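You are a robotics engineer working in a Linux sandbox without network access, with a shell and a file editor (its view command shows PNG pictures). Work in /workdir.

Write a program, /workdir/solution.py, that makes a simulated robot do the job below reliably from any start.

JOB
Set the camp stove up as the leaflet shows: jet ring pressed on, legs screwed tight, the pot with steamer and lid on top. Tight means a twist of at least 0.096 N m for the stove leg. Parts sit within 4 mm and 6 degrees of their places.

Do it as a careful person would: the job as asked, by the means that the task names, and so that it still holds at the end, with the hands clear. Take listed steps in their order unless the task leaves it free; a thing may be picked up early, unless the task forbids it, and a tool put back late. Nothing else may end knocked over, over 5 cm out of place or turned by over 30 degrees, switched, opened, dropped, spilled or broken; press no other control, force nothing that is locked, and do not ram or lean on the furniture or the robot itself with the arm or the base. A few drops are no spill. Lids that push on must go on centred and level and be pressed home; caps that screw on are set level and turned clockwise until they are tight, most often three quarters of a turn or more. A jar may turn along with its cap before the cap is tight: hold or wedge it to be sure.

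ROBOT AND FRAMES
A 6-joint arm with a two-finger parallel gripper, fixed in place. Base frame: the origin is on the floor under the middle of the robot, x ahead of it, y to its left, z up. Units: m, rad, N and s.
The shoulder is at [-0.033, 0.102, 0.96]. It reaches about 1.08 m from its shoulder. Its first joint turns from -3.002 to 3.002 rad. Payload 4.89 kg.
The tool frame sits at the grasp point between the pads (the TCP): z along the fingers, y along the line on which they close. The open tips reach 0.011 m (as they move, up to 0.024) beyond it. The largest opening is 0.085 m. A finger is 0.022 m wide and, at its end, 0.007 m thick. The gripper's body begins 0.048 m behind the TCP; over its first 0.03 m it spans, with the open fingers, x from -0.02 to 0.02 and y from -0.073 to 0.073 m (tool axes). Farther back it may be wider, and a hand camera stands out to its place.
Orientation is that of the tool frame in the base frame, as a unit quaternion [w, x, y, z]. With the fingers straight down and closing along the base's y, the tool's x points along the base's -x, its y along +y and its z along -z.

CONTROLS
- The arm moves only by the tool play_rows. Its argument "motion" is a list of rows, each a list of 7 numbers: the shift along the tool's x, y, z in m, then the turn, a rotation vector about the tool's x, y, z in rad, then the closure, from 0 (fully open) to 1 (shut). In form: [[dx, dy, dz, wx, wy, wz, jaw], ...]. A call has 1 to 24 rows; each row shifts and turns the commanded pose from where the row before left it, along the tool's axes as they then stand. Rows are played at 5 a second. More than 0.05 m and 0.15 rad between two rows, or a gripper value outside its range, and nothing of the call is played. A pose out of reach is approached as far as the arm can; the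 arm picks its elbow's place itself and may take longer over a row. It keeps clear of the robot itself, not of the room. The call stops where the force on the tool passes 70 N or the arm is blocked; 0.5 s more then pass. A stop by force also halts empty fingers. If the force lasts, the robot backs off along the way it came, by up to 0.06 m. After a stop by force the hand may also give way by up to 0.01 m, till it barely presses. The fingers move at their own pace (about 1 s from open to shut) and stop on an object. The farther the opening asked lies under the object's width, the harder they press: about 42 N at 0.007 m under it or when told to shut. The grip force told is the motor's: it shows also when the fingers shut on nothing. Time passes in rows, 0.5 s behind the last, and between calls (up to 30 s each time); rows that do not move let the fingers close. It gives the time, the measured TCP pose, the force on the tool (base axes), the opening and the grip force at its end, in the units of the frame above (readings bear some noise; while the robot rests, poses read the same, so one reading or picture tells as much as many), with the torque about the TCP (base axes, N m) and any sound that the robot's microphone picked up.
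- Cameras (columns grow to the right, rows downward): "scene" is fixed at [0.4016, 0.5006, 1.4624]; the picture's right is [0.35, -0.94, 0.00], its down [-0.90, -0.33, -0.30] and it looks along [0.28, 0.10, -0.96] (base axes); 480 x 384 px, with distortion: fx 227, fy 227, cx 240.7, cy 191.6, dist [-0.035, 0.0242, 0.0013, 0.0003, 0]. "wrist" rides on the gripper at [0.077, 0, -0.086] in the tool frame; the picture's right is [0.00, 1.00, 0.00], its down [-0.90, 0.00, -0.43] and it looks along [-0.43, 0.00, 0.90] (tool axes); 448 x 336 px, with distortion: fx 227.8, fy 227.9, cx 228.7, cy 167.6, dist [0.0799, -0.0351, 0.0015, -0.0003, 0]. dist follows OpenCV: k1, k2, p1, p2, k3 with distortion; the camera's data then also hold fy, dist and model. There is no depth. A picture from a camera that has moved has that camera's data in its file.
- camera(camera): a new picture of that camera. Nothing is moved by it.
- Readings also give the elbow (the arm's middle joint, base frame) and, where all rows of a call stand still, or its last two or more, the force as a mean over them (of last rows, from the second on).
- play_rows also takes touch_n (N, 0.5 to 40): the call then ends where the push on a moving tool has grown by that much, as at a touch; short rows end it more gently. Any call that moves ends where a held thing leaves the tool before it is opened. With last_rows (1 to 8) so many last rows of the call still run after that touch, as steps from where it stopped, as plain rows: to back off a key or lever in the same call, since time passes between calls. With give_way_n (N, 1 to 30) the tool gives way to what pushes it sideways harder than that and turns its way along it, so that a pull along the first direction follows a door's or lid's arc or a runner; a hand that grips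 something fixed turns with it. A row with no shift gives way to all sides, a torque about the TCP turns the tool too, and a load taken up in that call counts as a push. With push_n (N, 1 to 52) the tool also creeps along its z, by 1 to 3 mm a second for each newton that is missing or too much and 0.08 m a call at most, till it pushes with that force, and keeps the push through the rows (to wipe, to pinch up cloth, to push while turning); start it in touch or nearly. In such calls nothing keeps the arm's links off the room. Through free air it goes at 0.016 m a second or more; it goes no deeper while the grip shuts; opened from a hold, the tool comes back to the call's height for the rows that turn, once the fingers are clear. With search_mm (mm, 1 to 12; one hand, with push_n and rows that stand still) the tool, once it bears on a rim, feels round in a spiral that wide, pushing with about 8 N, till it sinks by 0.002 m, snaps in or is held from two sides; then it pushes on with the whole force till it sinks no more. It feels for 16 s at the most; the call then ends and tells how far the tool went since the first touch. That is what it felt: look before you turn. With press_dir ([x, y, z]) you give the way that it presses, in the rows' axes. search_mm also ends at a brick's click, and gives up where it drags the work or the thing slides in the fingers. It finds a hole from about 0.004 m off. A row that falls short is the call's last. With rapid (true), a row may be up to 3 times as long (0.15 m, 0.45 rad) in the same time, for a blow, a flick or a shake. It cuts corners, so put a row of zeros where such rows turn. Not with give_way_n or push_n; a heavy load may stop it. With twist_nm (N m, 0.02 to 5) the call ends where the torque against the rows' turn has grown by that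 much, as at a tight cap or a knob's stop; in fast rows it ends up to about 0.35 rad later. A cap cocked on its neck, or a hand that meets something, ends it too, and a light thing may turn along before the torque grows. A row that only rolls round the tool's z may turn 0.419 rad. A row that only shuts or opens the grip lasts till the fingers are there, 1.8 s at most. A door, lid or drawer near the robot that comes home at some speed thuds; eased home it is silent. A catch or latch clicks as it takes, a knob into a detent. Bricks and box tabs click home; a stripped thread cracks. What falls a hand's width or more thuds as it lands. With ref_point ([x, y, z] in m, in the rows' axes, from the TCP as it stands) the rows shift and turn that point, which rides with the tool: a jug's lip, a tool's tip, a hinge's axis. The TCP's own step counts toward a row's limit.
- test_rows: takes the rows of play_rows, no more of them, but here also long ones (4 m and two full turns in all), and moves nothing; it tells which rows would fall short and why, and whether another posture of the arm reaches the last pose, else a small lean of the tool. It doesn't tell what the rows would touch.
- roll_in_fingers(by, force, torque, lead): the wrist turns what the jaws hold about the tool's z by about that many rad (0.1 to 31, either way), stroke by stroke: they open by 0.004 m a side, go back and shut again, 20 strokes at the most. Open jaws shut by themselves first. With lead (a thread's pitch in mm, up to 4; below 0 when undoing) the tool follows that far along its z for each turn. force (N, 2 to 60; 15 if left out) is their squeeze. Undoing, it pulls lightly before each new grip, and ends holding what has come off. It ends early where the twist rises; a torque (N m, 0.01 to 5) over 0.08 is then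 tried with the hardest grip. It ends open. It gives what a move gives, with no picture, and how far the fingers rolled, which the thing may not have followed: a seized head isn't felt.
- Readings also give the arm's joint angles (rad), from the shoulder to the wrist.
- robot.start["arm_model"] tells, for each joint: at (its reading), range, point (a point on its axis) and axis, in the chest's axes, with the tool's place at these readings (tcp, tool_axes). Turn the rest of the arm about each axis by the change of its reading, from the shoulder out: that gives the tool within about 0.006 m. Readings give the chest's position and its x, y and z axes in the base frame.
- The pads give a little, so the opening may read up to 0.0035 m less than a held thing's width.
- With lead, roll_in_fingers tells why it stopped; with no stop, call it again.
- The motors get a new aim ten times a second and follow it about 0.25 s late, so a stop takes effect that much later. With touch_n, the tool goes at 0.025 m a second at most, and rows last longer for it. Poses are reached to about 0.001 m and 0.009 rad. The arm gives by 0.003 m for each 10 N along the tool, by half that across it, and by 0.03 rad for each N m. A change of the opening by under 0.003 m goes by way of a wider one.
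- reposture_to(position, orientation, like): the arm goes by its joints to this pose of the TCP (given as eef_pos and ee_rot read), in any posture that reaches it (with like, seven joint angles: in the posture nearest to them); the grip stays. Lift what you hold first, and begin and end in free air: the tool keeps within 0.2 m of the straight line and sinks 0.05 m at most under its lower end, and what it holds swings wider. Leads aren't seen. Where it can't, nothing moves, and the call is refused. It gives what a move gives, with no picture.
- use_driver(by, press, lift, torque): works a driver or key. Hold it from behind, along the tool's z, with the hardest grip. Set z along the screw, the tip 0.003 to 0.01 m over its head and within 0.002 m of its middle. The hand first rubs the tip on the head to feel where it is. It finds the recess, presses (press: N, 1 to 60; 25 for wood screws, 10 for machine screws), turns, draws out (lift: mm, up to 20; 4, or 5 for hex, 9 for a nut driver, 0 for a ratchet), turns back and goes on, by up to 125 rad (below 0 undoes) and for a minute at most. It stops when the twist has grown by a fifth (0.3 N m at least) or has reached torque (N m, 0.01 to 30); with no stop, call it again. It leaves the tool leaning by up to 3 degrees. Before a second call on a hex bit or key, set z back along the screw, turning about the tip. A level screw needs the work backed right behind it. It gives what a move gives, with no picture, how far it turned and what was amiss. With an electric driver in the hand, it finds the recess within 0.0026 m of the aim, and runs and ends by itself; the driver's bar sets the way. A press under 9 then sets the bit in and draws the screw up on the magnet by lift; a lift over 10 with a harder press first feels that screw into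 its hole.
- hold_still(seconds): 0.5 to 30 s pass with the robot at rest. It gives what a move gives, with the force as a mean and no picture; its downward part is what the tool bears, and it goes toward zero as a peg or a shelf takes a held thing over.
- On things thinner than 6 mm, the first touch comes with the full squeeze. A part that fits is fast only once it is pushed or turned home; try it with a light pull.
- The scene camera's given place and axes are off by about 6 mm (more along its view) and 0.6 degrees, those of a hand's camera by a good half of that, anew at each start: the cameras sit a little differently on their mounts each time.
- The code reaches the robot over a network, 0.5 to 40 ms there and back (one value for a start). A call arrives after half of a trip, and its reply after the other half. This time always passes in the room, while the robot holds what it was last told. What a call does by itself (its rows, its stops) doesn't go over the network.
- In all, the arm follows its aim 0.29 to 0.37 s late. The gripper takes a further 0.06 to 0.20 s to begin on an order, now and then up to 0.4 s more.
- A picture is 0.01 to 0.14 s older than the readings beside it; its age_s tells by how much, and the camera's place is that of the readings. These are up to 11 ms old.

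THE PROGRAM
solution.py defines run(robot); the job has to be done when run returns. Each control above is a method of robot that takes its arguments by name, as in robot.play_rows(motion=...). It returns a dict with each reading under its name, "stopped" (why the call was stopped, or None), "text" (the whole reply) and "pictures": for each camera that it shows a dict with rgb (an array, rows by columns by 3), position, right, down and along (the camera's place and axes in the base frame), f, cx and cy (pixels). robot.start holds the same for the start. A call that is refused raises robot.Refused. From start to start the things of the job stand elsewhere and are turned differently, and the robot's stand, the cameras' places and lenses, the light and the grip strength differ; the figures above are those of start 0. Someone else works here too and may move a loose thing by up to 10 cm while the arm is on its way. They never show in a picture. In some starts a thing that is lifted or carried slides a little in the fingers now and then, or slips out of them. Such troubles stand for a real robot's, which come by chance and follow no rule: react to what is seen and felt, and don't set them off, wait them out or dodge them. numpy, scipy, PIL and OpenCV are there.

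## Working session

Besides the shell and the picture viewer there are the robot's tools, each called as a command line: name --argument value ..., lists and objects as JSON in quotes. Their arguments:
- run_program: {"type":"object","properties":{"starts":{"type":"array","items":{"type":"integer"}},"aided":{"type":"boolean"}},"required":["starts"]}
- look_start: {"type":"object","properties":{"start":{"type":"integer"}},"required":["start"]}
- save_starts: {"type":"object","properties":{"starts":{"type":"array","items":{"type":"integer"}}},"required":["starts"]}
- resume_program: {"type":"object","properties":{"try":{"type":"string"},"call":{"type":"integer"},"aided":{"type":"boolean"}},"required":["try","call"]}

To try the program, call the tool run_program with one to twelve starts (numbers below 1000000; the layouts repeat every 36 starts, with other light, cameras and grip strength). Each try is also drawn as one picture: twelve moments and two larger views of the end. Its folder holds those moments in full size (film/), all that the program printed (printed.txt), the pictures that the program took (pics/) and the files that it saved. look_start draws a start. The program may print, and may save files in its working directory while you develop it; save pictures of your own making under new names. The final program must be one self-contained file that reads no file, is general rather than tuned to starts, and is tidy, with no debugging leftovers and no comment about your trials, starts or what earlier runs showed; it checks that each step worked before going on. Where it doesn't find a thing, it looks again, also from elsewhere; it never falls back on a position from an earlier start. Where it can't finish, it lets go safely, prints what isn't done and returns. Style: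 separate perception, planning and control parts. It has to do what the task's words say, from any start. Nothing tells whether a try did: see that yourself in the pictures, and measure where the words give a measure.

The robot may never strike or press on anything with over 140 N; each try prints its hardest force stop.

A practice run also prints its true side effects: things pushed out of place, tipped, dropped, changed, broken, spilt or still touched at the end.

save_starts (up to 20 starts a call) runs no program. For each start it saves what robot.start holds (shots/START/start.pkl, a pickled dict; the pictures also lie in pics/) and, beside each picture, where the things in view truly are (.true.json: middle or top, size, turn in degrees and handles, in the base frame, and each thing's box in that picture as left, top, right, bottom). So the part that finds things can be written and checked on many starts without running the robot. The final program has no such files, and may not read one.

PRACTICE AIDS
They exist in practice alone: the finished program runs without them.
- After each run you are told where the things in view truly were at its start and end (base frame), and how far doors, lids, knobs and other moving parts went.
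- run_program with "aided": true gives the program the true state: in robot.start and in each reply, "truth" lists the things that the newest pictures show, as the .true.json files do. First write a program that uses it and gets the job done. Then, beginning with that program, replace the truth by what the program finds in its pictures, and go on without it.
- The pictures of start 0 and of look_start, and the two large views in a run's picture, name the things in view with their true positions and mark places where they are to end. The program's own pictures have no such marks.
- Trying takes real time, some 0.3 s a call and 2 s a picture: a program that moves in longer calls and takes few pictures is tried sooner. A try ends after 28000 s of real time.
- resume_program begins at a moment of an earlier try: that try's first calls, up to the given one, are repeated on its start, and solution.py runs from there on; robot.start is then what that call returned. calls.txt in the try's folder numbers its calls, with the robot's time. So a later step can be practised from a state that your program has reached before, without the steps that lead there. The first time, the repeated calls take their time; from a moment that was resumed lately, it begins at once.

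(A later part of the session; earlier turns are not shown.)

```bash
cd /workdir; cat src/b2_eyes.py
```

```text
# ======================================================================================
# Perception: finding and following the parts
# ======================================================================================

class Eyes:
    """Keeps the scene up to date from the hand camera's pictures."""

    CELL = 5 * MM
    BLOCK = 22        # cells along the side of a block within which a thing looks much the same
    FROM_AFAR = 0.82  # things look less like themselves in the views of the whole table

    def __init__(self, scene):
        self.scene = scene
        self.camera = Camera()

    def take(self, picture, tool_p, tool_R, opening):
        return View(picture, tool_p, tool_R, opening, self.camera)

    def _group(self, thing):
        """A thing and all that moves with it."""
        riders = []
        if thing.kind is FOOT:
            studs = [Thing(STUD, seat + STUD.seat * UP) for seat in STUD_CIRCLE * heading(THIRDS)]
            riders = self.scene.fitted + [stud for stud in studs if all(
                level_distance(stud.p, part.p) > 0.02 for part in self.scene.fitted)]
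        if thing.kind is HOLDER:
            riders = [Thing(LEG, np.array([peg * PEG_SPACING, 0, HOLDER.height])) for peg in self.scene.pegs]
        return [thing] + [rider.carried_by(thing.p, thing.R) for rider in riders]

    def _others(self, kind):
        return [part for thing in self.scene.loose.values() if thing.kind is not kind for part in self._group(thing)]

    def _match(self, views, thing, others, reach, step, turns=(0.0,), slack=0):
        """The likeliest place of a thing near where it is, and the likeness there.

        The views may disagree by `slack` steps, as they do before the camera is calibrated.
        """
        shifts, best, highest = square(reach, step), thing, 0.0
        for turn in turns:
            group, total, weight = self._group(thing.moved(turn=turn)), 0.0, 0.0
            for view in views:
                score, seen = likeness(view, group, others, shifts.reshape(-1, 3), max(3 * MM, 2 * step))
                score, share = score.reshape(shifts.shape[:2]), np.minimum(seen / 40, 1).reshape(shifts.shape[:2])
                lenient = cv2.dilate(score, np.ones((2 * slack + 1,) * 2))
                total, weight = total + share * (0.8 * lenient + 0.2 * score), weight + share
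            score = total / np.maximum(weight, min(len(views), 1.5))
            if score.max() > highest:
                dx, dy, _ = shifts[np.unravel_index(score.argmax(), score.shape)]
                best, highest = thing.moved(dx, dy, turn), float(score.max())
        return best, highest

    def _refine(self, views, thing, others, reaches=(3.0, 2.0, 1.5)):
        def arrange(x):
            return self._group(thing.moved(*x))

        turns = thing.kind is FOOT or SHAPES[thing.kind].symmetry
        return thing.moved(*fit(views, arrange, [3 * MM, 3 * MM] + [0.04] * bool(turns), others, reaches))

    def _turn_to_studs(self, views, foot, others, reach=np.pi / 3):
        """The foot, turned so that its studs and legs are where they show."""
        def score(turn):
            group, total, count = self._group(foot.moved(turn=turn)), 0.0, 5.0
            for view in views:
                for post in (part for part in group if part.kind in (STUD, LEG)):
                    found, seen = likeness(view, [post], [*group, *others], np.zeros((1, 3)), 2 * MM)
                    total, count = total + found[0] * seen[0], count + seen[0]
            return total / count

        return foot.moved(turn=max(np.arange(-reach, reach, 0.03), key=score))

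    # ---- the whole table

    def _floor_plan(self, views):
        middle = np.mean([view.tool_p for view in views], axis=0)
        return square(0.6, self.CELL) + (middle[0], middle[1], self.scene.table)

    @staticmethod
    def _table_tint(views):
        """The commonest hue among the well lit pixels."""
        hues = np.vstack([view.hues[view.clear & (view.smooth[..., 1] > 70) & (view.smooth.max(2) < 245)]
                          for view in views])
        counts, edges, _ = np.histogram2d(*hues.T, bins=70, range=[[-0.45, 0.25]] * 2)
        return edges[list(np.unravel_index(cv2.GaussianBlur(counts, (0, 0), 1.5).argmax(), counts.shape))] + 0.005

    @staticmethod
    def _share(views, points, colour):
        """In what share of the views that show them the points have a colour."""
        seen = sum(view.clear[view.pixels(points)].astype(np.float32) for view in views)
        return sum(view.has_colour(points, colour).astype(np.float32) for view in views) / np.maximum(seen, 1)

    def _blobs(self, kind, views, plan, bare):
        """Places where a patch of the part's colour and size stands out from the bare table."""
        inner, outer, height = MM * np.array(SHAPES[kind].blob)
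        coloured = self._share(views, plan + height * UP, SHAPES[kind].colour)
        distance = np.linalg.norm(square(outer + 20 * MM, self.CELL), axis=2)
        inside = (distance >= inner) & (distance <= outer)
        beside = (distance < inner - 10 * MM) | (abs(distance - outer - 13 * MM) < 7 * MM)
        contrast = cv2.filter2D(coloured, -1, inside / inside.sum() - beside / beside.sum())
        contrast *= 0.1 + cv2.filter2D(bare, -1, beside / beside.sum())
        places, highest = [], contrast.max()
        while len(places) < 6 and contrast.max() > max(highest / 5, 0.02):
            places.append(plan[np.unravel_index(contrast.argmax(), contrast.shape)])
            contrast[np.linalg.norm(plan - places[-1], axis=2) < max(outer + 15 * MM, 45 * MM)] = 0
        return places

    def _candidates(self, kind, views, plan, bare, others):
        """(likeness, thing) for the best match near each place where a part of this kind may be."""
        symmetry, last = SHAPES[kind].symmetry, self.scene.loose.get(kind)
        turns = np.arange(-symmetry / 2, symmetry / 2, 0.12) if symmetry else (0.0,)
        if kind is FOOT and self.scene.fitted:
            places = (last.p + square(0.1, 0.05)).reshape(-1, 3)
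        else:
            places = self._blobs(kind, views, plan, bare)
        for place in places:
            showing = [view for view in views if view.clear[view.pixels(place + square(0.03, 0.03))].any()]
            if showing:
                guess = Thing(kind, place, last.R if last and kind in (FOOT, HOLDER) else np.eye(3))
                yield self._match(showing, guess, others, 27 * MM, 3 * MM, turns, slack=2)[::-1]

    def _find_easel(self, views, near):
        """The leaflet stands by the parts and faces the robot."""
        shape, places = SHAPES[EASEL], (near + square(0.4, 0.02)).reshape(-1, 1, 3)
        apron = np.array([(-25 * MM, y, 0) for y in np.linspace(-0.2, 0.2, 7)])
        best, highest = None, 0.0
        for yaw in np.arctan2(near[1], near[0]) + np.radians(np.arange(-48, 49, 6)):
            R = rotation(yaw * UP)
            score = (self._share(views, places + MM * np.array(shape.spots) @ R.T, shape.colour).mean(1)
                     * self._share(views, places + apron @ R.T, TABLE_COLOUR).mean(1))
            if score.max() > highest:
                best, highest = Thing(EASEL, places[score.argmax(), 0], R), score.max()
        if best is None:
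            return None
        turns = np.radians(np.arange(-10, 11, 2))
        best, score = max((self._match(views, best.moved(*aside * best.R[:2, 1]), (), 60 * MM, 4 * MM, turns, slack=1)
                           for aside in (-0.1, 0.0, 0.1)), key=lambda pair: pair[1])
        return best if score > shape.least else None

    def _find_clutter(self, views):
        """Spots on the table that are covered by something other than the job's things."""
        plan = self._floor_plan(views)[::2, ::2]
        points, things = plan.reshape(-1, 3), self.scene.things()
        seen, bare = np.zeros(len(points)), np.zeros(len(points))
        for view in views:
            shows = view.clear[view.pixels(points)]
            for thing in things:
                shows &= ~hidden(points, view.eye, thing, 7 * MM)
            seen += shows
            bare += shows & (view.has_colour(points, TABLE_COLOUR) | view.has_colour(points, TABLE_BESIDE_RED))
        seen, bare, block = seen.reshape(plan.shape[:2]), bare.reshape(plan.shape[:2]), np.ones((3, 3))
        count, labels = cv2.connectedComponents(cv2.morphologyEx(np.uint8(bare > 0), cv2.MORPH_OPEN, block))
        largest = np.uint8(labels == 1 + np.bincount(labels.ravel(), minlength=2)[1:].argmax())
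        table = cv2.fillConvexPoly(np.zeros_like(largest), cv2.convexHull(cv2.findNonZero(largest)), 1)
        covered = cv2.morphologyEx(table * ((seen > 0) & (bare < 0.3 * seen)), cv2.MORPH_OPEN, block)
        spots = plan[covered > 0]
        for thing in self.scene.loose.values():
            lengthwise = np.array([46 * MM * (thing.kind is HOLDER), 0, 0])
            local = np.maximum(abs((spots - thing.p) @ thing.R) - lengthwise, 0)
            spots = spots[np.linalg.norm(local, axis=1) > thing.kind.radius + 14 * MM]
        if self.scene.easel is not None:
            depth, aside, _ = ((spots - self.scene.easel.p) @ self.scene.easel.R).T
            spots = spots[(depth < -12 * MM) | (abs(aside) > EASEL.radius + 12 * MM + depth / 2)]
        return spots[:, :2]

    def search(self, views, wanted):
        """Look for the wanted kinds anywhere on the table; returns those that are still missing."""
        if self.camera.tint is None:
            self.camera.tint = self._table_tint(views)
        plan, found = self._floor_plan(views), {}
        bare = self._share(views, plan, TABLE_COLOUR)
        known = [part for kind, thing in self.scene.loose.items() if kind not in wanted for part in self._group(thing)]
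        candidates = [pair for kind in wanted for pair in self._candidates(kind, views, plan, bare, known)]
        for score, thing in sorted(candidates, key=lambda pair: -pair[0]):
            free = all(level_distance(thing.p, other.p) > thing.kind.radius + other.kind.radius - 15 * MM
                       for other in [*found.values(), *known])
            if free and thing.kind not in found and score > self.FROM_AFAR * SHAPES[thing.kind].least:
                found[thing.kind] = thing
            note("candidate", thing.kind.name, score, thing.p, found.get(thing.kind) is thing)
        self.scene.loose.update(found)
        if found and self.scene.easel is None:
            self.scene.easel = self._find_easel(views, np.mean([thing.p for thing in found.values()], axis=0))
        return wanted - set(found)

    def sharpen(self, kind, views):
        """Measure a thing precisely that the search has found."""
        others, thing = self._others(kind), self.scene.loose[kind]
        thing = self._refine(views, self._match(views, thing, others, 9 * MM, 1.5 * MM)[0], others)
        if kind is FOOT:
            thing = self._refine(views, self._turn_to_studs(views, thing, others), others, (2.0, 1.5))
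        self.scene.loose[kind] = thing

    def calibrate(self, far, close):
        """Find the camera's true mount and the table's height, and with them every part's place."""
        views, things, camera = far + close, list(self.scene.loose.values()), self.camera
        sightings = []
        for view in views:
            for index, thing in enumerate(things):
                if view.clear[view.pixels(thing.p)]:
                    seen, score = self._match([view], thing, self._others(thing.kind), 16 * MM, 2 * MM)
                    middle = thing.kind.height / 2 * UP
                    if score > self.FROM_AFAR * SHAPES[thing.kind].least:
                        sightings.append((view, index, middle, view.project(seen.p + middle)))

        def place(x):
            camera.shift, camera.turn = x[:3], rotation(x[3:6])
            return [thing.moved(*change, dz=x[6]) for thing, change in zip(things, x[7:].reshape(-1, 3))]

        def misses(x):
            placed = place(x)
            return np.concatenate([view.project(placed[i].p + middle) - pixel for view, i, middle, pixel in sightings]
                                  + [x / spread])

        spread = np.array([4 * MM, 4 * MM, 7 * MM] + [0.007] * 3 + [5 * MM] + [10 * MM, 10 * MM, 0.05] * len(things))
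        rough = least_squares(misses, 0 * spread, loss="soft_l1", x_scale=spread, max_nfev=20).x
        legs = [part for part in self._others(None) if part.kind is LEG]
        fine = rough + fit(views, lambda x: place(rough + x), spread, legs, (3.0, 2.0, 1.5, 1.5))
        self.scene.table += fine[6]
        self.scene.loose.update({thing.kind: thing for thing in place(fine)})
        self.sharpen(FOOT, close)
        if self.scene.easel is not None:
            turns = np.radians(np.arange(-4, 4.1))
            easel = self._match(views, self.scene.easel.moved(dz=fine[6]), (), 24 * MM, 2 * MM, turns)[0]
            self.scene.easel = self._refine(views, easel, (), (2.0, 1.5))
        self.scene.clutter = self._find_clutter(views)

    # ---- parts that have fallen

    def _rough_poses(self, kind, clues, base, layers):
        """(score, thing) for each attitude's best place in the block of cells that stands on `base`."""
        size, rim = np.array([self.BLOCK, self.BLOCK, layers]), int(np.hypot(kind.radius, kind.height / 2) / self.CELL) + 2
        cells = base + self.CELL * (np.moveaxis(np.indices(size + 2 * rim), 0, -1) - rim - size // 2 * (1, 1, 0))
        block = cells[rim:-rim, rim:-rim, rim:-rim]
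        windows = {view: sliding_window_view(np.moveaxis(maps[view.pixels(cells)], -1, 0).copy(), size, (1, 2, 3))
                   for view, maps in clues.items()}

        def mean(view, layer, offsets):
            i, j, k = np.rint(offsets / self.CELL).astype(int).T + rim
            return windows[view][layer, i, j, k].sum(0, dtype=np.uint16) / np.float32(255 * max(len(offsets), 1))

        for R in attitudes(kind):
            thing, score = Thing(kind, base + layers // 3 * self.CELL * UP - kind.height / 2 * R[:, 2], R), 0.0
            for view in clues:
                points, directions = outline(thing, view.eye, 5 * MM + kind.radius / 6)
                points, directions, spots = thing.p + points @ R.T, directions @ R.T, colour_spots(thing)[::2]
                shows, lit = (~hidden(each, view.eye, thing, -0.3 * MM) for each in (points, spots))
                edges = mean(view, view.edge_layers(points, directions)[shows], points[shows] - thing.middle)
                score = score + edges * np.sqrt(0.05 + mean(view, -1, spots[lit] - thing.middle))
            gap = block[0, 0, :, 2] - (thing.middle[2] - thing.bottom) - self.scene.table
            score = score / len(clues) * np.select([gap < -8 * MM, gap < 4 * MM], [0.0, 1.1], 1.0)
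            best = np.unravel_index(score.argmax(), score.shape)
            yield float(score[best]), thing.nudged(block[best] - thing.middle, np.zeros(3))

    def _fit_fallen(self, views, rough, known):
        """(likeness, thing) for a free fit, and for one that stands or lies flat if it nearly does."""
        def fitted(start, sag, sway):
            def arrange(x):
                return [start.nudged(x[:3], start.R[:, :2] @ x[3:5] + x[5] * UP)]

            spread = [5 * MM, 5 * MM, sag, sway, sway, 0.1 if SHAPES[start.kind].symmetry or start.tilt > 0.5 else 1e-6]
            return arrange(fit(views, arrange, spread, known, (4.0, 3.0, 2.0, 1.5)))[0]

        def score(thing):
            found, seen = np.array([likeness(view, [thing], known, np.zeros((1, 3)), 2 * MM) for view in views])[..., 0].T
            shares = np.minimum(seen / 60, 1)
            return float(found @ shares / max(shares.sum(), 2)) * (1 - 0.15 * (thing.tilt / np.pi) ** 2)

        free = fitted(rough, 5 * MM, 0.12)
        yield score(free), free
        askew = wrap(free.tilt, np.pi / 2)
        if abs(askew) < 0.25:
            flat = free.nudged(np.zeros(3), askew * heading(np.arctan2(free.R[1, 2], free.R[0, 2]) - np.pi / 2))
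            gap = flat.bottom - self.scene.table
            flat = fitted(flat.moved(dz=-gap), 1e-6, 1e-6) if gap < 3 * MM else fitted(flat, 5 * MM, 1e-6)
            yield 1.06 * score(flat), flat

    def _right_way_round(self, views, thing, known):
        """A cup, or the cup end over end if more of the edges that this would show are there than are missing."""
        def support(cup):
            found, seen = np.array([edge_support(view, cup, known) for view in views]).T
            return found.sum() - 0.22 * seen.sum()

        flipped = thing.nudged(np.zeros(3), np.pi * thing.R[:, 0])
        flipped = max(self._fit_fallen(views, flipped, known), key=lambda pair: pair[0])[1]
        note("flip", np.degrees(thing.tilt), float(support(thing)), float(support(flipped)))
        return max((thing, flipped), key=support)

    def _can_rest(self, thing, known):
        """Whether the table or a known thing could bear the thing, and its place is not taken."""
        reach = np.hypot(thing.kind.radius, thing.kind.height / 2)
        borne = any(level_distance(thing.middle, other.p) < reach + (0.07 if other.kind is HOLDER else other.kind.radius)
                    and other.top > thing.bottom - 5 * MM for other in known)
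        taken = self.scene.to_easel(thing.middle[None])[0] < 3 * MM or any(
            other.kind is thing.kind and np.linalg.norm(thing.middle - other.middle) < 12 * MM for other in known)
        return not taken and -min(thing.kind.radius / 2, 7 * MM) < thing.bottom - self.scene.table < (np.inf if borne else 4 * MM)

    def search_fallen(self, kind, views, near, reach):
        """Where a part may lie, in any attitude, within reach of a spot; the likeliest first."""
        known, width, rough = self._others(kind), self.BLOCK * self.CELL, []
        plain = [view.without(self.scene.easel) for view in views]
        clues = {view: view.clues(SHAPES[kind].colour, known) for view in plain}
        for base in (np.array([*near[:2], self.scene.table]) + square(reach, width)).reshape(-1, 3):
            showing = {view: maps for view, maps in clues.items()
                       if view.clear[view.pixels(base + square(width / 3, width / 3))].any()}
            top = max([thing.top for thing in known if level_distance(thing.p, base) < width + thing.kind.radius] + [base[2]])
            if len(showing) > 1:
                layers = int((top - base[2] + max(kind.radius, kind.height / 2)) / self.CELL) + 2
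                rough += self._rough_poses(kind, showing, base, layers)
        starts = []
        for _, thing in sorted(rough, key=lambda pair: -pair[0]):
            neighbours = [other for other in starts if np.linalg.norm(thing.middle - other.middle) < 30 * MM]
            if len(starts) < 20 and len(neighbours) < (6 if reach else 14) and all(
                    np.linalg.norm(thing.p - other.p) > 6 * MM or thing.R[:, 2] @ other.R[:, 2] < 0.97 for other in neighbours):
                starts.append(thing)
        fits = sorted((pair for start in starts for pair in self._fit_fallen(plain if kind is LEG else views, start, known)
                       if self._can_rest(pair[1], known)), key=lambda pair: -pair[0])
        note("fallen", kind.name, np.array([[100 * a, *(1000 * b.middle), np.degrees(b.tilt)] for a, b in fits]).reshape(-1, 5))
        places = []
        for score, thing in fits:
            if score > SHAPES[kind].least and all(level_distance(thing.middle, other.middle) > 0.05 for other in places):
                places.append(thing)
        return [self._right_way_round(views, thing, known) if kind in CUPS else thing for thing in places]

    # ---- single things

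    def update(self, kind, view, held=None):
        """Measure a thing anew near where it was; returns whether it is there.

        A measurement that agrees with the last one is averaged with it.
        """
        last, others = self.scene.loose[kind], self._others(kind) + ([held] if held else [])
        seen = last
        if kind is HOLDER:
            seen = self._match([view], last, others, 60 * MM, 2 * MM, np.arange(-0.3, 0.31, 0.06))[0]
        turns = np.arange(-0.12, 0.13, 0.04) if SHAPES[kind].symmetry else (0.0,)
        seen, score = self._match([view], seen, others, 12 * MM, MM, turns)
        note("update", kind.name, score)
        if score < SHAPES[kind].least:
            return False
        if kind is FOOT and level_distance(seen.p, last.p) > 3 * MM:
            seen = self._turn_to_studs([view], seen, others)
        seen = self._refine([view], seen, others, (2.0, 1.5))
        turn = wrap(seen.yaw - last.yaw)
        if level_distance(seen.p, last.p) < 1.5 * MM and abs(turn) < 0.035:
            seen = last.moved(*(seen.p - last.p)[:2] / 2, turn / 2)
        self.scene.loose[kind] = seen
        return True

    def in_hand(self, guess, view):
        """The held part as it shows, or None. It may have slid down or turned in the fingers."""
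        across = view.tool_R[:, 1]
        axes = np.array([np.cross(UP, across), across, UP])

        def arrange(x):
            turn = rotation(x[3] * across + x[4] * UP)
            return [Thing(guess.kind, view.tool_p + turn @ (guess.p - view.tool_p) + x[:3] @ axes, turn @ guess.R)]

        play = {LEG: 0.3, TRIVET: 0.4, SHIELD: 1.5}.get(guess.kind, 0.8) * MM
        spread = np.array([play, 0.5 * MM, 4 * MM, 10 * play, 0.04 if guess.kind is TRIVET else 1e-6])
        turns = np.arange(-0.2, 0.21, 0.025) if guess.kind is TRIVET else (0.0,)
        drops = np.arange(-4, 16 if guess.kind is LEG else 24, 0.5) * MM
        slides = np.array([(aside, 0, -drop) for aside in np.arange(-5, 5.1, 0.5) * play for drop in drops])
        odds = (1 + 0.15 * np.exp(-(slides[:, 2] / (3 * MM)) ** 2)) / (1 + 0.01 * (slides[:, 0] / play) ** 2)
        scores = np.array([odds * likeness(view, arrange(np.array([0, 0, 0, 0, turn])), (), slides @ axes, 3 * MM)[0]
                           for turn in turns])
        turn, slide = np.unravel_index(scores.argmax(), scores.shape)
        seen, = arrange(fit([view], arrange, spread, (), (2.5, 2.0, 1.5), [*slides[slide], 0, turns[turn]]))
        return seen if self._confirms([view], seen, ()) else None

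    def on_stove(self, guess, views):
        """A part that has just been put on the stove as it shows, or None. It may stand high or askew."""
        legs = guess.kind is LEG
        others = [part for part in self._others(guess.kind) if part.kind is not STUD]
        level = square(0.0 if legs else 5 * MM, MM).reshape(-1, 1, 3)
        shifts = (level + np.outer(np.arange(-1, 16) * MM, UP)).reshape(-1, 3)
        scores = sum(likeness(view, [guess], others, shifts, 3 * MM)[0] for view in views)
        start = shifts[np.argmax(scores * (1 + 0.1 * np.exp(-(shifts ** 2).sum(1) / (2.5 * MM) ** 2)))]

        def arrange(x):
            return [Thing(guess.kind, guess.p + x[:3], rotation([x[3], x[4], 0]) @ guess.R)]

        spread = np.array([0.3 * MM, 0.3 * MM, 3 * MM, 0.003, 0.003] if legs else [MM, MM, 1.5 * MM, 0.015, 0.015])
        seen, = arrange(fit(views, arrange, spread, others, (2.5, 2.0, 1.5), [*start, 0, 0]))
        return seen if self._confirms(views, seen, others) else None

    @staticmethod
    def _confirms(views, thing, others):
        score = max(likeness(view, [thing], others, np.zeros((1, 3)), 2 * MM)[0][0] for view in views)
        note("confirm", thing.kind.name, score)
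        return score > 0.85 * SHAPES[thing.kind].least
```

```bash
cd /workdir; cat src/c_planning.py
```

```text
# ======================================================================================
# Planning
# ======================================================================================

HOVER = 45 * MM          # how far over its place a held part waits while the place is looked at
LOOK_GAP = 30 * MM       # how much higher than needed the fingers wait while a part is looked at
ASKEW = np.radians(4)    # a part that tilts more is first put down upright
CLUTTER_HEIGHT = 45 * MM
CAMERA_PLACE = np.array([0.077, 0.0, -0.086])


class Kinematics:
    """The arm's link lengths, taken from the robot's own model, and what it can reach."""

    def __init__(self, start):
        model = start["arm_model"]
        points, axes, tcp = (np.array(model[key], float) for key in ("point", "axis", "tcp"))
        across = axes[1]

        def in_plane(vector):
            return float(np.linalg.norm(vector - (vector @ across) * across))

        self.shoulder = np.array(start["chest position"]) + points[0]
        self.full_stretch = in_plane(points[3] - points[1]) + in_plane(points[4] - points[3])
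        self.link = abs((points[6] - points[5]) @ axes[5])
        self.hand = abs((tcp - points[5]) @ axes[6])
        self.side = (points[5] - points[0]) @ across
        self.roll_limit = model["range"][6][1] - 0.25

    def azimuth(self, p):
        return float(np.arctan2(p[1] - self.shoulder[1], p[0] - self.shoulder[0]))

    def polar(self, azimuth, distance, z):
        return np.array([*(self.shoulder + distance * heading(azimuth))[:2], z])

    def posture(self, pose):
        """The first and the last joint's angles, the outer wrist joint's place and the forearm's end."""
        R = pose.R
        wrist = pose.p - self.hand * R[:, 2]
        turn = self.azimuth(wrist) - np.arcsin(min(1.0, self.side / level_distance(wrist, self.shoulder)))
        across = heading(turn + np.pi / 2)
        outward = np.cross(R[:, 2], across)
        roll = turn - pose.yaw + wrap(np.arctan2(outward @ R[:, 1], -outward @ R[:, 0]) - turn + pose.yaw)
        return turn, roll, wrist, wrist - self.link * outward / np.linalg.norm(outward) - self.side * across

    def spare_reach(self, pose):
        """How much farther the arm could stretch; below zero the pose is not to be used."""
        _, roll, _, forearm_end = self.posture(pose)
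        if abs(roll) > self.roll_limit:
            return -1.0
        return self.full_stretch - 7 * MM - float(np.linalg.norm(forearm_end - self.shoulder))

    def pulled_in(self, pose):
        """The pose itself, or the nearest one towards the robot that is in reach."""
        for _ in range(4):
            lack = -self.spare_reach(pose)
            if not 0 < lack < 1:
                break
            pose = pose.shifted(-(1.1 * lack + MM) * heading(self.azimuth(pose.p)))
        return pose


def hand_balls(opening):
    """Balls (x, y, z, radius in the tool frame) that stand for fingers, gripper and camera."""
    pad, tip = opening / 2 / MM, finger_reach(opening) / MM
    finger = [(-7.5, pad + 3.5, tip - 3.5, 3.5), (0, pad + 3.5, tip - 3.5, 3.5), (7.5, pad + 3.5, tip - 3.5, 3.5),
              (-5, pad + 6, tip - 17, 6), (5, pad + 6, tip - 17, 6), (0, pad + 12, tip - 36, 12),
              (0, pad + 12, tip - 58, 18), (0, 50, -69, 21), (0, 18, -69, 21)]
    body = [(0, 0, -110, 48), (0, 0, -165, 52), (50, 0, -110, 25), (80, 0, -95, 28)]
    return np.array(finger + [(x, -y, z, r) for x, y, z, r in finger] + body) * MM


def load_balls(load):
    """Balls round a part that is given in the tool frame."""
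    size = min(load.kind.radius, 5 * MM)
    rim = (load.kind.radius - size) * heading(np.arange(16) * np.pi / 8)
    points = np.vstack([rim + z * UP for z in (size, load.kind.height / 2, load.kind.height - size)])
    return np.c_[load.p + points @ load.R.T, np.full(len(points), size)]


def columns(thing):
    """Upright cylinders (x, y, radius, top) that enclose a thing."""
    kind, (x, y, z) = thing.kind, thing.p
    if thing.tilt > ASKEW:
        centres = thing.p + np.outer(np.linspace(0, kind.height, 6), thing.R[:, 2])
        return [(cx, cy, kind.radius, cz + kind.radius * np.sin(thing.tilt)) for cx, cy, cz in centres]
    if kind is LEG:
        return [(x, y, kind.radius, z + LEG_SHOULDER), (x, y, 4 * MM, z + kind.height)]
    if kind is HOLDER:
        return [(*(thing.p + peg * PEG_SPACING * thing.R[:, 0])[:2], 30 * MM, z + 16 * MM) for peg in (-1, 0, 1)]
    if kind is FOOT:
        studs = thing.p + STUD_CIRCLE * heading(thing.yaw + THIRDS)
        return [(x, y, kind.radius, z + 12 * MM)] + [(sx, sy, 3 * MM, z + 23 * MM) for sx, sy, _ in studs]
    return [(x, y, kind.radius, z + kind.height)]


class Obstacles:
    """Distances from the hand, the wrist and a carried part to everything else."""

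    def __init__(self, scene, kinematics, without=None):
        self.kinematics, self.scene = kinematics, scene
        things = [thing for thing in scene.things()
                  if without is None or thing.kind is not without.kind or level_distance(thing.p, without.p) > 0.02]
        self.columns = np.array([column for thing in things for column in columns(thing)]
                                + [(x, y, 6 * MM, scene.table + CLUTTER_HEIGHT) for x, y in scene.clutter]
                                ).reshape(-1, 4)

    def _to_columns(self, points):
        if not len(self.columns):
            return np.full(len(points), np.inf)
        aside = np.linalg.norm(points[:, None, :2] - self.columns[:, :2], axis=2) - self.columns[:, 2]
        above = points[:, None, 2] - self.columns[:, 3]
        outside = np.hypot(np.maximum(aside, 0), np.maximum(above, 0))
        return (outside + np.minimum(np.maximum(aside, above), 0)).min(1)

    def to_points(self, points):
        return np.minimum(self._to_columns(points), self.scene.to_easel(points) - 6 * MM)

    def _balls(self, pose, opening, load=None):
        balls = hand_balls(opening) if load is None else np.vstack([hand_balls(opening), load_balls(load)])
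        *_, wrist, forearm_end = self.kinematics.posture(pose)
        joints = [wrist, (wrist + forearm_end) / 2, forearm_end]
        return np.vstack([pose.p + balls[:, :3] @ pose.R.T, joints]), np.r_[balls[:, 3], [0.06] * 3]

    def clearance(self, pose, opening, load=None):
        centres, radii = self._balls(pose, opening, load)
        return float((self.to_points(centres) - radii).min())

    def over_table(self, pose, opening):
        centres, radii = self._balls(pose, opening)
        return float((centres[:, 2] - radii).min()) - self.scene.table


def grasp_pose(thing, yaw, lean):
    """The tool pose that grips a thing in its usual place, with the given yaw and lean."""
    kind, pose, axis = thing.kind, Pose(np.zeros(3), yaw, lean), thing.R[:, 2]
    side = pose.R[:, 1]
    if kind is TRIVET and np.cos(3 * (yaw + np.pi / 2 - thing.yaw)) < 0:
        side = -side
    side = side - (side @ axis) * axis
    tips = thing.p + kind.offset * side + (kind.tips + FINGER_HALF_WIDTH * abs(pose.R[:, 0] @ axis)) * axis
    return pose.shifted(tips - finger_reach(kind.width) * pose.R[:, 2])


def waist_grasp_pose(thing, yaw, lean, table):
    """The tool pose that grips a cylinder round its middle, as deep as the palm and the table allow."""
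    kind, pose = thing.kind, Pose(np.zeros(3), yaw, lean)
    along, axis = pose.R[:, 2], thing.R[:, 2]
    towards_palm = kind.height / 2 * abs(along @ axis) + kind.radius * np.linalg.norm(np.cross(along, axis))
    pose = pose.shifted(thing.middle + min(10 * MM - finger_reach(kind.width), 44 * MM - towards_palm) * along)
    return pose.shifted(max(0.0, table + 1.5 * MM - pose.lowest_tip(kind.width)) * UP)


def grasp_yaws(thing, azimuth):
    """The yaws worth trying: all round, but only those in line with an arm for the trivet."""
    if thing.kind is TRIVET:
        return azimuth + wrap(thing.yaw + np.pi / 2 - azimuth + np.arange(6) * np.pi / 3)
    first = np.arctan2(thing.R[1, 2], thing.R[0, 2]) if thing.tilt > ASKEW else azimuth
    return azimuth + wrap(first - azimuth + np.arange(24) * np.pi / 12)


def adjusted_grasp(grasp, planned, thing):
    """A grasp that was planned for a thing's former place, carried over to where it is now."""
    turn = wrap(thing.yaw - planned.yaw, THIRDS[1]) if thing.kind is TRIVET else 0.0
    return grasp_pose(thing, grasp.yaw + turn, grasp.lean)


def clear_height(thing, grasp):
    """How far over a grasp the tool is when the finger tips just clear the part."""
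    return thing.top + 5 * MM - grasp.lowest_tip(thing.kind.width)


def approach_opening(kind):
    return min(FULL_OPENING, kind.width + (8 if kind is FOOT else 20) * MM)


def release_opening(kind):
    return min(FULL_OPENING, kind.width + 10 * MM)


def placing_pose(load, place, yaw):
    """The tool pose that stands a held part (given in the tool frame) upright at a place."""
    lean = float(np.arctan2(-load.R[0, 2], -load.R[2, 2]))
    pose = Pose(np.zeros(3), yaw, lean)
    return pose.shifted(place - pose.R @ load.p)


def resting_pose(load, spot, yaw, on_its_side):
    """The tool pose that stands a held part on a spot of the table, or lays it there."""
    lean = placing_pose(load, spot, yaw).lean
    pose = Pose(np.zeros(3), yaw, lean - on_its_side * np.sign(lean) * np.pi / 2)
    part = load.carried_by(pose.p, pose.R)
    return pose.shifted(spot - (*part.middle[:2], part.bottom))


def aligned_yaw(load, foot, yaw):
    """The tool yaw nearest to the given one that suits the stove's legs.

    The trivet's eyes must be over them, and the fingers on the shield midway between two.
    """
    pose = placing_pose(load, np.zeros(3), yaw)
    if load.kind is TRIVET:
        return yaw + wrap(foot.yaw - load.carried_by(pose.p, pose.R).yaw, THIRDS[1])
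    if load.kind is SHIELD:
        return yaw + wrap(foot.yaw + np.pi / 3 - np.arctan2(pose.p[1], pose.p[0]), THIRDS[1])
    return yaw


def steps_along(corners, length):
    """Poses in short steps from the first corner, which is left out, through the others."""
    steps = []
    for a, b in zip(corners, corners[1:]):
        count = int(max(np.linalg.norm(b.p - a.p) / length, np.hypot(b.yaw - a.yaw, b.lean - a.lean) / 0.14)) + 1
        steps += [a.towards(b, i / count) for i in range(1, count + 1)]
    return steps


class Planner:
    """Chooses grasps, placements, views and the ways between them."""

    YAWS = np.radians(np.arange(-165, 166, 15))
    LEANS = np.radians([0, 5, 10, 15, 20, 25, 30])
    STEEPEST = np.radians(60)
    ROOMY = 12 * MM
    TRANSIT_MARGIN = 16 * MM

    def __init__(self, kinematics, scene):
        self.kinematics, self.scene = kinematics, scene

    def _obstacles(self, without=None):
        return Obstacles(self.scene, self.kinematics, without)

    def _cost(self, pose, obstacles, opening, rise, load=None):
        """What speaks against a pose that is entered from above: lack of room, lean and a turned wrist."""
        column = [pose.shifted(share * rise * UP) for share in (0, 0.5, 1)]
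        if (abs(pose.lean) > self.STEEPEST + 0.01 or min(self.kinematics.spare_reach(step) for step in column) < 0
                or obstacles.over_table(pose, opening) < -MM):
            return np.inf
        room = min(obstacles.clearance(step, opening, load) for step in column)
        if room < -2 * MM:
            return np.inf
        return (400 * max(0.0, self.ROOMY - room) + 6 * abs(pose.lean)
                + 0.6 * abs(pose.yaw - self.kinematics.azimuth(pose.p)))

    @staticmethod
    def _cheapest(options, purpose):
        cost, best = min(options, key=lambda option: option[0], default=(np.inf, None))
        if cost == np.inf:
            raise Setback(f"there is no way to {purpose}")
        return best

    def _grasp_cost(self, thing, pose, obstacles, failed):
        repeats = sum(abs(wrap(pose.yaw - yaw, np.pi)) < 0.5 for yaw in failed)
        rise = clear_height(thing, pose) + LOOK_GAP
        return 3 * repeats + self._cost(pose, obstacles, approach_opening(thing.kind), rise)

    def grasp(self, thing, failed):
        """How to grip an upright part; yaws that have failed before are shunned."""
        azimuth, obstacles = self.kinematics.azimuth(thing.p), self._obstacles(thing)
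        poses = [grasp_pose(thing, yaw, lean * np.sign(np.cos(yaw - azimuth)))
                 for yaw in grasp_yaws(thing, azimuth) for lean in self.LEANS]
        return self._cheapest(((self._grasp_cost(thing, pose, obstacles, failed), pose) for pose in poses),
                              f"grip the {thing.kind.name}")

    def askew_grasp(self, thing, failed):
        """How to grip a part that lies askew so that it can be put down upright, or at least on its side."""
        kind, axis, obstacles = thing.kind, thing.R[:, 2], self._obstacles(thing)
        cylinder, options = kind not in (SHIELD, TRIVET, LID), []
        for yaw in grasp_yaws(thing, self.kinematics.azimuth(thing.p)):
            skew = abs(heading(yaw + np.pi / 2) @ axis)
            for lean in np.linspace(-self.STEEPEST, self.STEEPEST, 17) if skew < 0.35 else ():
                slant = np.arccos(np.clip(-Pose(thing.p, yaw, lean).R[:, 2] @ axis, -1, 1))
                if cylinder and max(thing.tilt, slant) > np.radians(50):
                    pose = waist_grasp_pose(thing, yaw, lean, self.scene.table)
                elif cylinder or slant < 0.55:
                    pose = grasp_pose(thing, yaw, lean)
                else:
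                    continue
                cost = self._grasp_cost(thing, pose, obstacles, failed) + 12 * skew + 4 * slant ** 2
                options.append((cost + 6 * (slant > self.STEEPEST), pose))
        for cost, pose in sorted(options, key=lambda option: option[0]):
            if cost < np.inf and any(each < np.inf for each, _ in self._rests(thing.seen_from(pose.p, pose.R), obstacles)):
                return pose
        raise Setback(f"there is no way to grip the {kind.name} as it lies")

    def _rests(self, load, obstacles):
        """(cost, pose) for the ways to put a held part down. If it must lie, its top should point at the robot."""
        slant = abs(placing_pose(load, np.zeros(3), 0.0).lean)
        for spot in self.scene.spots:
            azimuth = self.kinematics.azimuth(spot)
            for yaw in azimuth + self.YAWS:
                for on_its_side in (False, True) if slant > np.pi / 4 else (False,):
                    pose = resting_pose(load, spot, yaw, on_its_side)
                    cost = self._cost(pose, obstacles, release_opening(load.kind), load.kind.height + HOVER, load)
                    away = heading(azimuth) @ pose.R @ load.R[:, 2]
                    yield cost + on_its_side * (15 + 4 * away) + 5 * level_distance(spot, self.kinematics.shoulder), pose

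    def rest(self, load):
        return self._cheapest(self._rests(load, self._obstacles()), f"put the {load.kind.name} down")

    def placement(self, load, place):
        """The yaw with which to put a held part on the stove."""
        kind, foot, obstacles = load.kind, self.scene.loose[FOOT], self._obstacles()
        poses = [placing_pose(load, place + (kind is WICK) * WICK.slack * UP, aligned_yaw(load, foot, yaw))
                 for yaw in self.kinematics.azimuth(place) + self.YAWS]
        return self._cheapest(((self._cost(pose, obstacles, release_opening(kind), kind.entry + 20 * MM), pose.yaw)
                               for pose in poses), f"put the {kind.name} on")

    def view(self, point, yaw, lean, distance):
        """A free pose from which the point shows above the fingers, at least this far off."""
        obstacles, level = self._obstacles(), Pose(np.zeros(3), yaw, lean)
        sight = level.R @ np.array([-0.28, 0.0, 0.96])
        for extra in np.arange(0, 0.3, 0.02):
            pose = self.kinematics.pulled_in(level.shifted(point - (distance + extra) * sight - level.R @ CAMERA_PLACE))
            if obstacles.clearance(pose, FULL_OPENING) > self.TRANSIT_MARGIN:
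                break
        return pose

    def survey_poses(self, start, shift=0.0):
        """Two arcs of views over the work area, in an order that begins near the tool."""
        azimuths = np.radians([20, 45, 70]) + shift
        if self.kinematics.azimuth(start.p) > azimuths[1]:
            azimuths = azimuths[::-1]
        z = self.scene.table + 0.35
        near = [Pose(self.kinematics.polar(a, 0.63, z), a, -0.2) for a in azimuths]
        far = [Pose(self.kinematics.polar(a, 0.78, z), a, 0.05) for a in azimuths[::-1]]
        return near + far

    def _room_along(self, path, obstacles, opening, load):
        """The least clearance on a path; near its ends less is asked, as they may be close to things."""
        room = np.inf
        for pose in steps_along(path, 15 * MM):
            from_ends = min(level_distance(pose.p, end.p) + 0.05 * abs(pose.yaw - end.yaw) for end in (path[0], path[-1]))
            allowance = max(0.0, self.TRANSIT_MARGIN + 2 * MM - from_ends / 2)
            room = min(room, obstacles.clearance(pose, opening, load) + allowance)
        return room

    def route(self, start, goal, opening, load=None):
        """Waypoints from start to goal: up, across at the lowest free height, and down."""
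        obstacles, pull = self._obstacles(), self.kinematics.pulled_in
        best, most = None, -np.inf
        for z in np.arange(max(start.p[2], goal.p[2]), max(start.p[2], goal.p[2]) + 0.3, 0.015):
            first, last = pull(start.at_height(z)), pull(goal.at_height(z))
            middle = pull(first.towards(last, 0.5))
            inward = middle.shifted(-0.12 * heading(self.kinematics.azimuth(middle.p)))
            for via in (middle, inward):
                path = [start, *map(pull, steps_along([start, first, via, last, goal], 45 * MM)[:-1]), goal]
                room = self._room_along(path, obstacles, opening, load)
                if room >= self.TRANSIT_MARGIN:
                    return path[1:]
                if room > most:
                    best, most = path[1:], room
        if most < 0:
            raise Setback("there is no free way for the hand")
        return best

    def foot_shift(self):
        """The grasp and the short pull that bring all studs within reach of an upright hand, or None."""
        foot = self.scene.loose[FOOT]
        screwing_height = LEG.seat + LEG.tips + finger_reach(LEG.width) + LEG.entry + 25 * MM

        def spare(shift):
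            tops = foot.p + shift + STUD_CIRCLE * heading(foot.yaw + THIRDS) + screwing_height * UP
            return min(self.kinematics.spare_reach(Pose(top, self.kinematics.azimuth(top))) for top in tops)

        if spare(0.0) > 4 * MM:
            return None
        obstacles = self._obstacles(foot)
        others = Obstacles(replace(self.scene, fitted=[]), self.kinematics, foot)
        rim = FOOT.radius * heading(np.arange(24) * np.pi / 12) + 10 * MM * UP
        best, most = None, -np.inf
        for turn in np.radians([0, -15, 15, -30, 30, -45, 45]):
            direction = self.kinematics.azimuth(foot.p) + np.pi + turn
            for length in np.arange(15, 46, 5) * MM:
                shift, grasp = length * heading(direction), grasp_pose(foot, direction - np.pi / 2, 0.0)
                room = min(others.to_points(foot.p + shift + rim).min(),
                           others.clearance(grasp.shifted(shift), approach_opening(FOOT)))
                worth = min(spare(shift), 10 * MM) + 2 * min(room, self.ROOMY) - 0.01 * length
                if room > 2 * MM and obstacles.clearance(grasp, approach_opening(FOOT)) > -5 * MM and worth > most:
                    best, most = (grasp, shift), worth
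        return best
```

```bash
cd /workdir; cat src/d_control.py
```

```text
# ======================================================================================
# Control
# ======================================================================================

class Arm:
    """Drives the tool to absolute poses, keeping track of the aim that the robot's rows build on."""

    ROW_SHIFT, ROW_TURN, ROW_ROLL, ROWS_PER_CALL = 0.048, 0.145, 0.41, 24
    BUMP = 15  # N; more than any free move or any carried part asks for

    def __init__(self, robot):
        self.robot = robot
        self.jaw = 0.0
        self.sounds = ""
        self._read(robot.start)
        self._adopt_measured_pose()

    def _read(self, reply):
        self.reply = reply
        w, x, y, z = reply["ee_rot"]
        self.R = Rotation.from_quat([x, y, z, w]).as_matrix()
        joints = reply["joint angles"]
        wound = joints[0] - joints[-1]
        yaw = wound + wrap(np.arctan2(-self.R[0, 1], self.R[1, 1]) - wound)
        lean = np.arctan2(self.R[:, 2] @ heading(yaw), -self.R[2, 2])
        self.pose = Pose(np.array(reply["eef_pos"], float), float(yaw), float(lean))
        self.opening = reply["width"]
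        self.sounds += str(reply.get("heard") or "")

    def _call(self, control, **arguments):
        try:
            return getattr(self.robot, control)(**arguments)
        except self.robot.Refused as refusal:
            self._adopt_measured_pose()
            raise Setback(f"the robot refused a call ({refusal})") from refusal

    def _adopt_measured_pose(self):
        self.aim, self.aim_R = self.pose, self.R

    def _rows(self, goal, step):
        """The rows from the present aim to the goal, which becomes the aim."""
        start = self.aim
        shift = np.linalg.norm(goal.p - start.p)
        turn = np.hypot(goal.yaw - start.yaw, goal.lean - start.lean)
        twist = Rotation.from_matrix(start.R.T @ self.aim_R).as_rotvec()
        askew = np.linalg.norm(twist)
        only_rolls = max(shift, askew, abs(start.lean), abs(goal.lean)) < 1e-9
        count = int(np.ceil(max(shift / step, (turn + askew) / (self.ROW_ROLL if only_rolls else self.ROW_TURN)) - 1e-6))
        rows, p, R = [], start.p, self.aim_R
        for i in range(1, count + 1):
            pose = start.towards(goal, i / count)
            next_R = pose.R @ rotation((1 - i / count) * twist)
            row = [*(R.T @ (pose.p - p)), *Rotation.from_matrix(R.T @ next_R).as_rotvec(), self.jaw]
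            rows.append([round(float(value), 8) for value in row])
            p, R = pose.p, next_R
        self.aim, self.aim_R = goal, goal.R
        return rows

    def _still(self, count=1):
        return [[0.0] * 6 + [self.jaw]] * count

    def _play(self, rows, **options):
        """Play rows; returns why the robot stopped short, or None."""
        for first in range(0, len(rows), self.ROWS_PER_CALL):
            self._read(self._call("play_rows", motion=rows[first:first + self.ROWS_PER_CALL], **options))
            if self.reply["stopped"]:
                self._adopt_measured_pose()
                return self.reply["stopped"]
        return None

    def move(self, *goals, step=ROW_SHIFT):
        """Go through the goals in free air, pausing at sharp corners so that they are not cut."""
        rows, last = [], np.zeros(3)
        for goal in goals:
            leg = goal.p - self.aim.p
            if leg @ last < 0.7 * np.linalg.norm(leg) * np.linalg.norm(last):
                rows += self._still()
            last = leg if np.linalg.norm(leg) > 1e-6 else last
            rows += self._rows(goal, step)
        for _ in range(3):
            stop = self._play(rows or self._still())
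            if stop:
                raise Setback(f"a move was stopped ({stop})")
            if np.linalg.norm(self.reply["wrist_force"]) > self.BUMP:
                self._adopt_measured_pose()
                self._play(self._rows(self.aim.shifted(25 * MM * UP), step))
                raise Setback("the hand has met something on its way")
            if np.linalg.norm(self.pose.p - self.aim.p) < 5 * MM:
                return
            self._adopt_measured_pose()
            rows = self._rows(goals[-1], step)
        self._adopt_measured_pose()
        raise Setback("the arm did not get where it was sent")

    def settle(self, goal, tolerance=0.5 * MM):
        """Arrive exactly, from just above: long moves end a little off, short ones do not."""
        self.move(goal.shifted(3 * MM * UP))
        for _ in range(3):
            self.move(goal)
            error = self.pose.p - goal.p
            self.aim = self.aim.shifted(0.6 * error)
            if np.linalg.norm(error[:2]) < tolerance:
                break

    def lower(self, depth, force, step=4 * MM):
        """Go straight down until something pushes back; returns whether it did."""
        start = self.aim
        stop = self._play(self._rows(start.shifted(-depth * UP), step), touch_n=force)
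        if stop:
            self.aim, self.aim_R = start.at_height(self.pose.p[2]), start.R
        return bool(stop)

    def feel_in(self):
        """Push straight down lightly and feel round until the held part finds its opening."""
        down = [round(float(value), 4) for value in self.R.T @ -UP]
        self._play(self._still(3), push_n=8, press_dir=down, search_mm=3)
        self._adopt_measured_pose()

    def set_opening(self, opening, wait=True):
        """Zero shuts the fingers with their whole force. Without waiting, the next move does it."""
        self.jaw = float(np.clip(1 - opening / FULL_OPENING, 0, 1))
        if wait:
            self._play(self._still())

    def spin(self, angle, torque):
        """Screw in what stands between the fingers, or undo it if the angle is below zero.

        Returns whether the torque rose, and how far they rolled.
        """
        self._read(self._call("roll_in_fingers", by=angle, lead=float(np.sign(angle)), torque=torque))
        self._adopt_measured_pose()
        self.set_opening(self.opening, wait=False)
        return bool(self.reply["stopped"]), self.reply.get("fingers rolled", 0.0)

    def twist(self, angle):
        """Turn clockwise by a small angle; returns the torque with which that is resisted."""
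        self._play(self._rows(replace(self.aim, yaw=self.aim.yaw - angle), self.ROW_SHIFT))
        return self.reply["wrist_torque"][2]

    def picture(self):
        return self._call("camera", camera="wrist")["pictures"]["wrist"]
```

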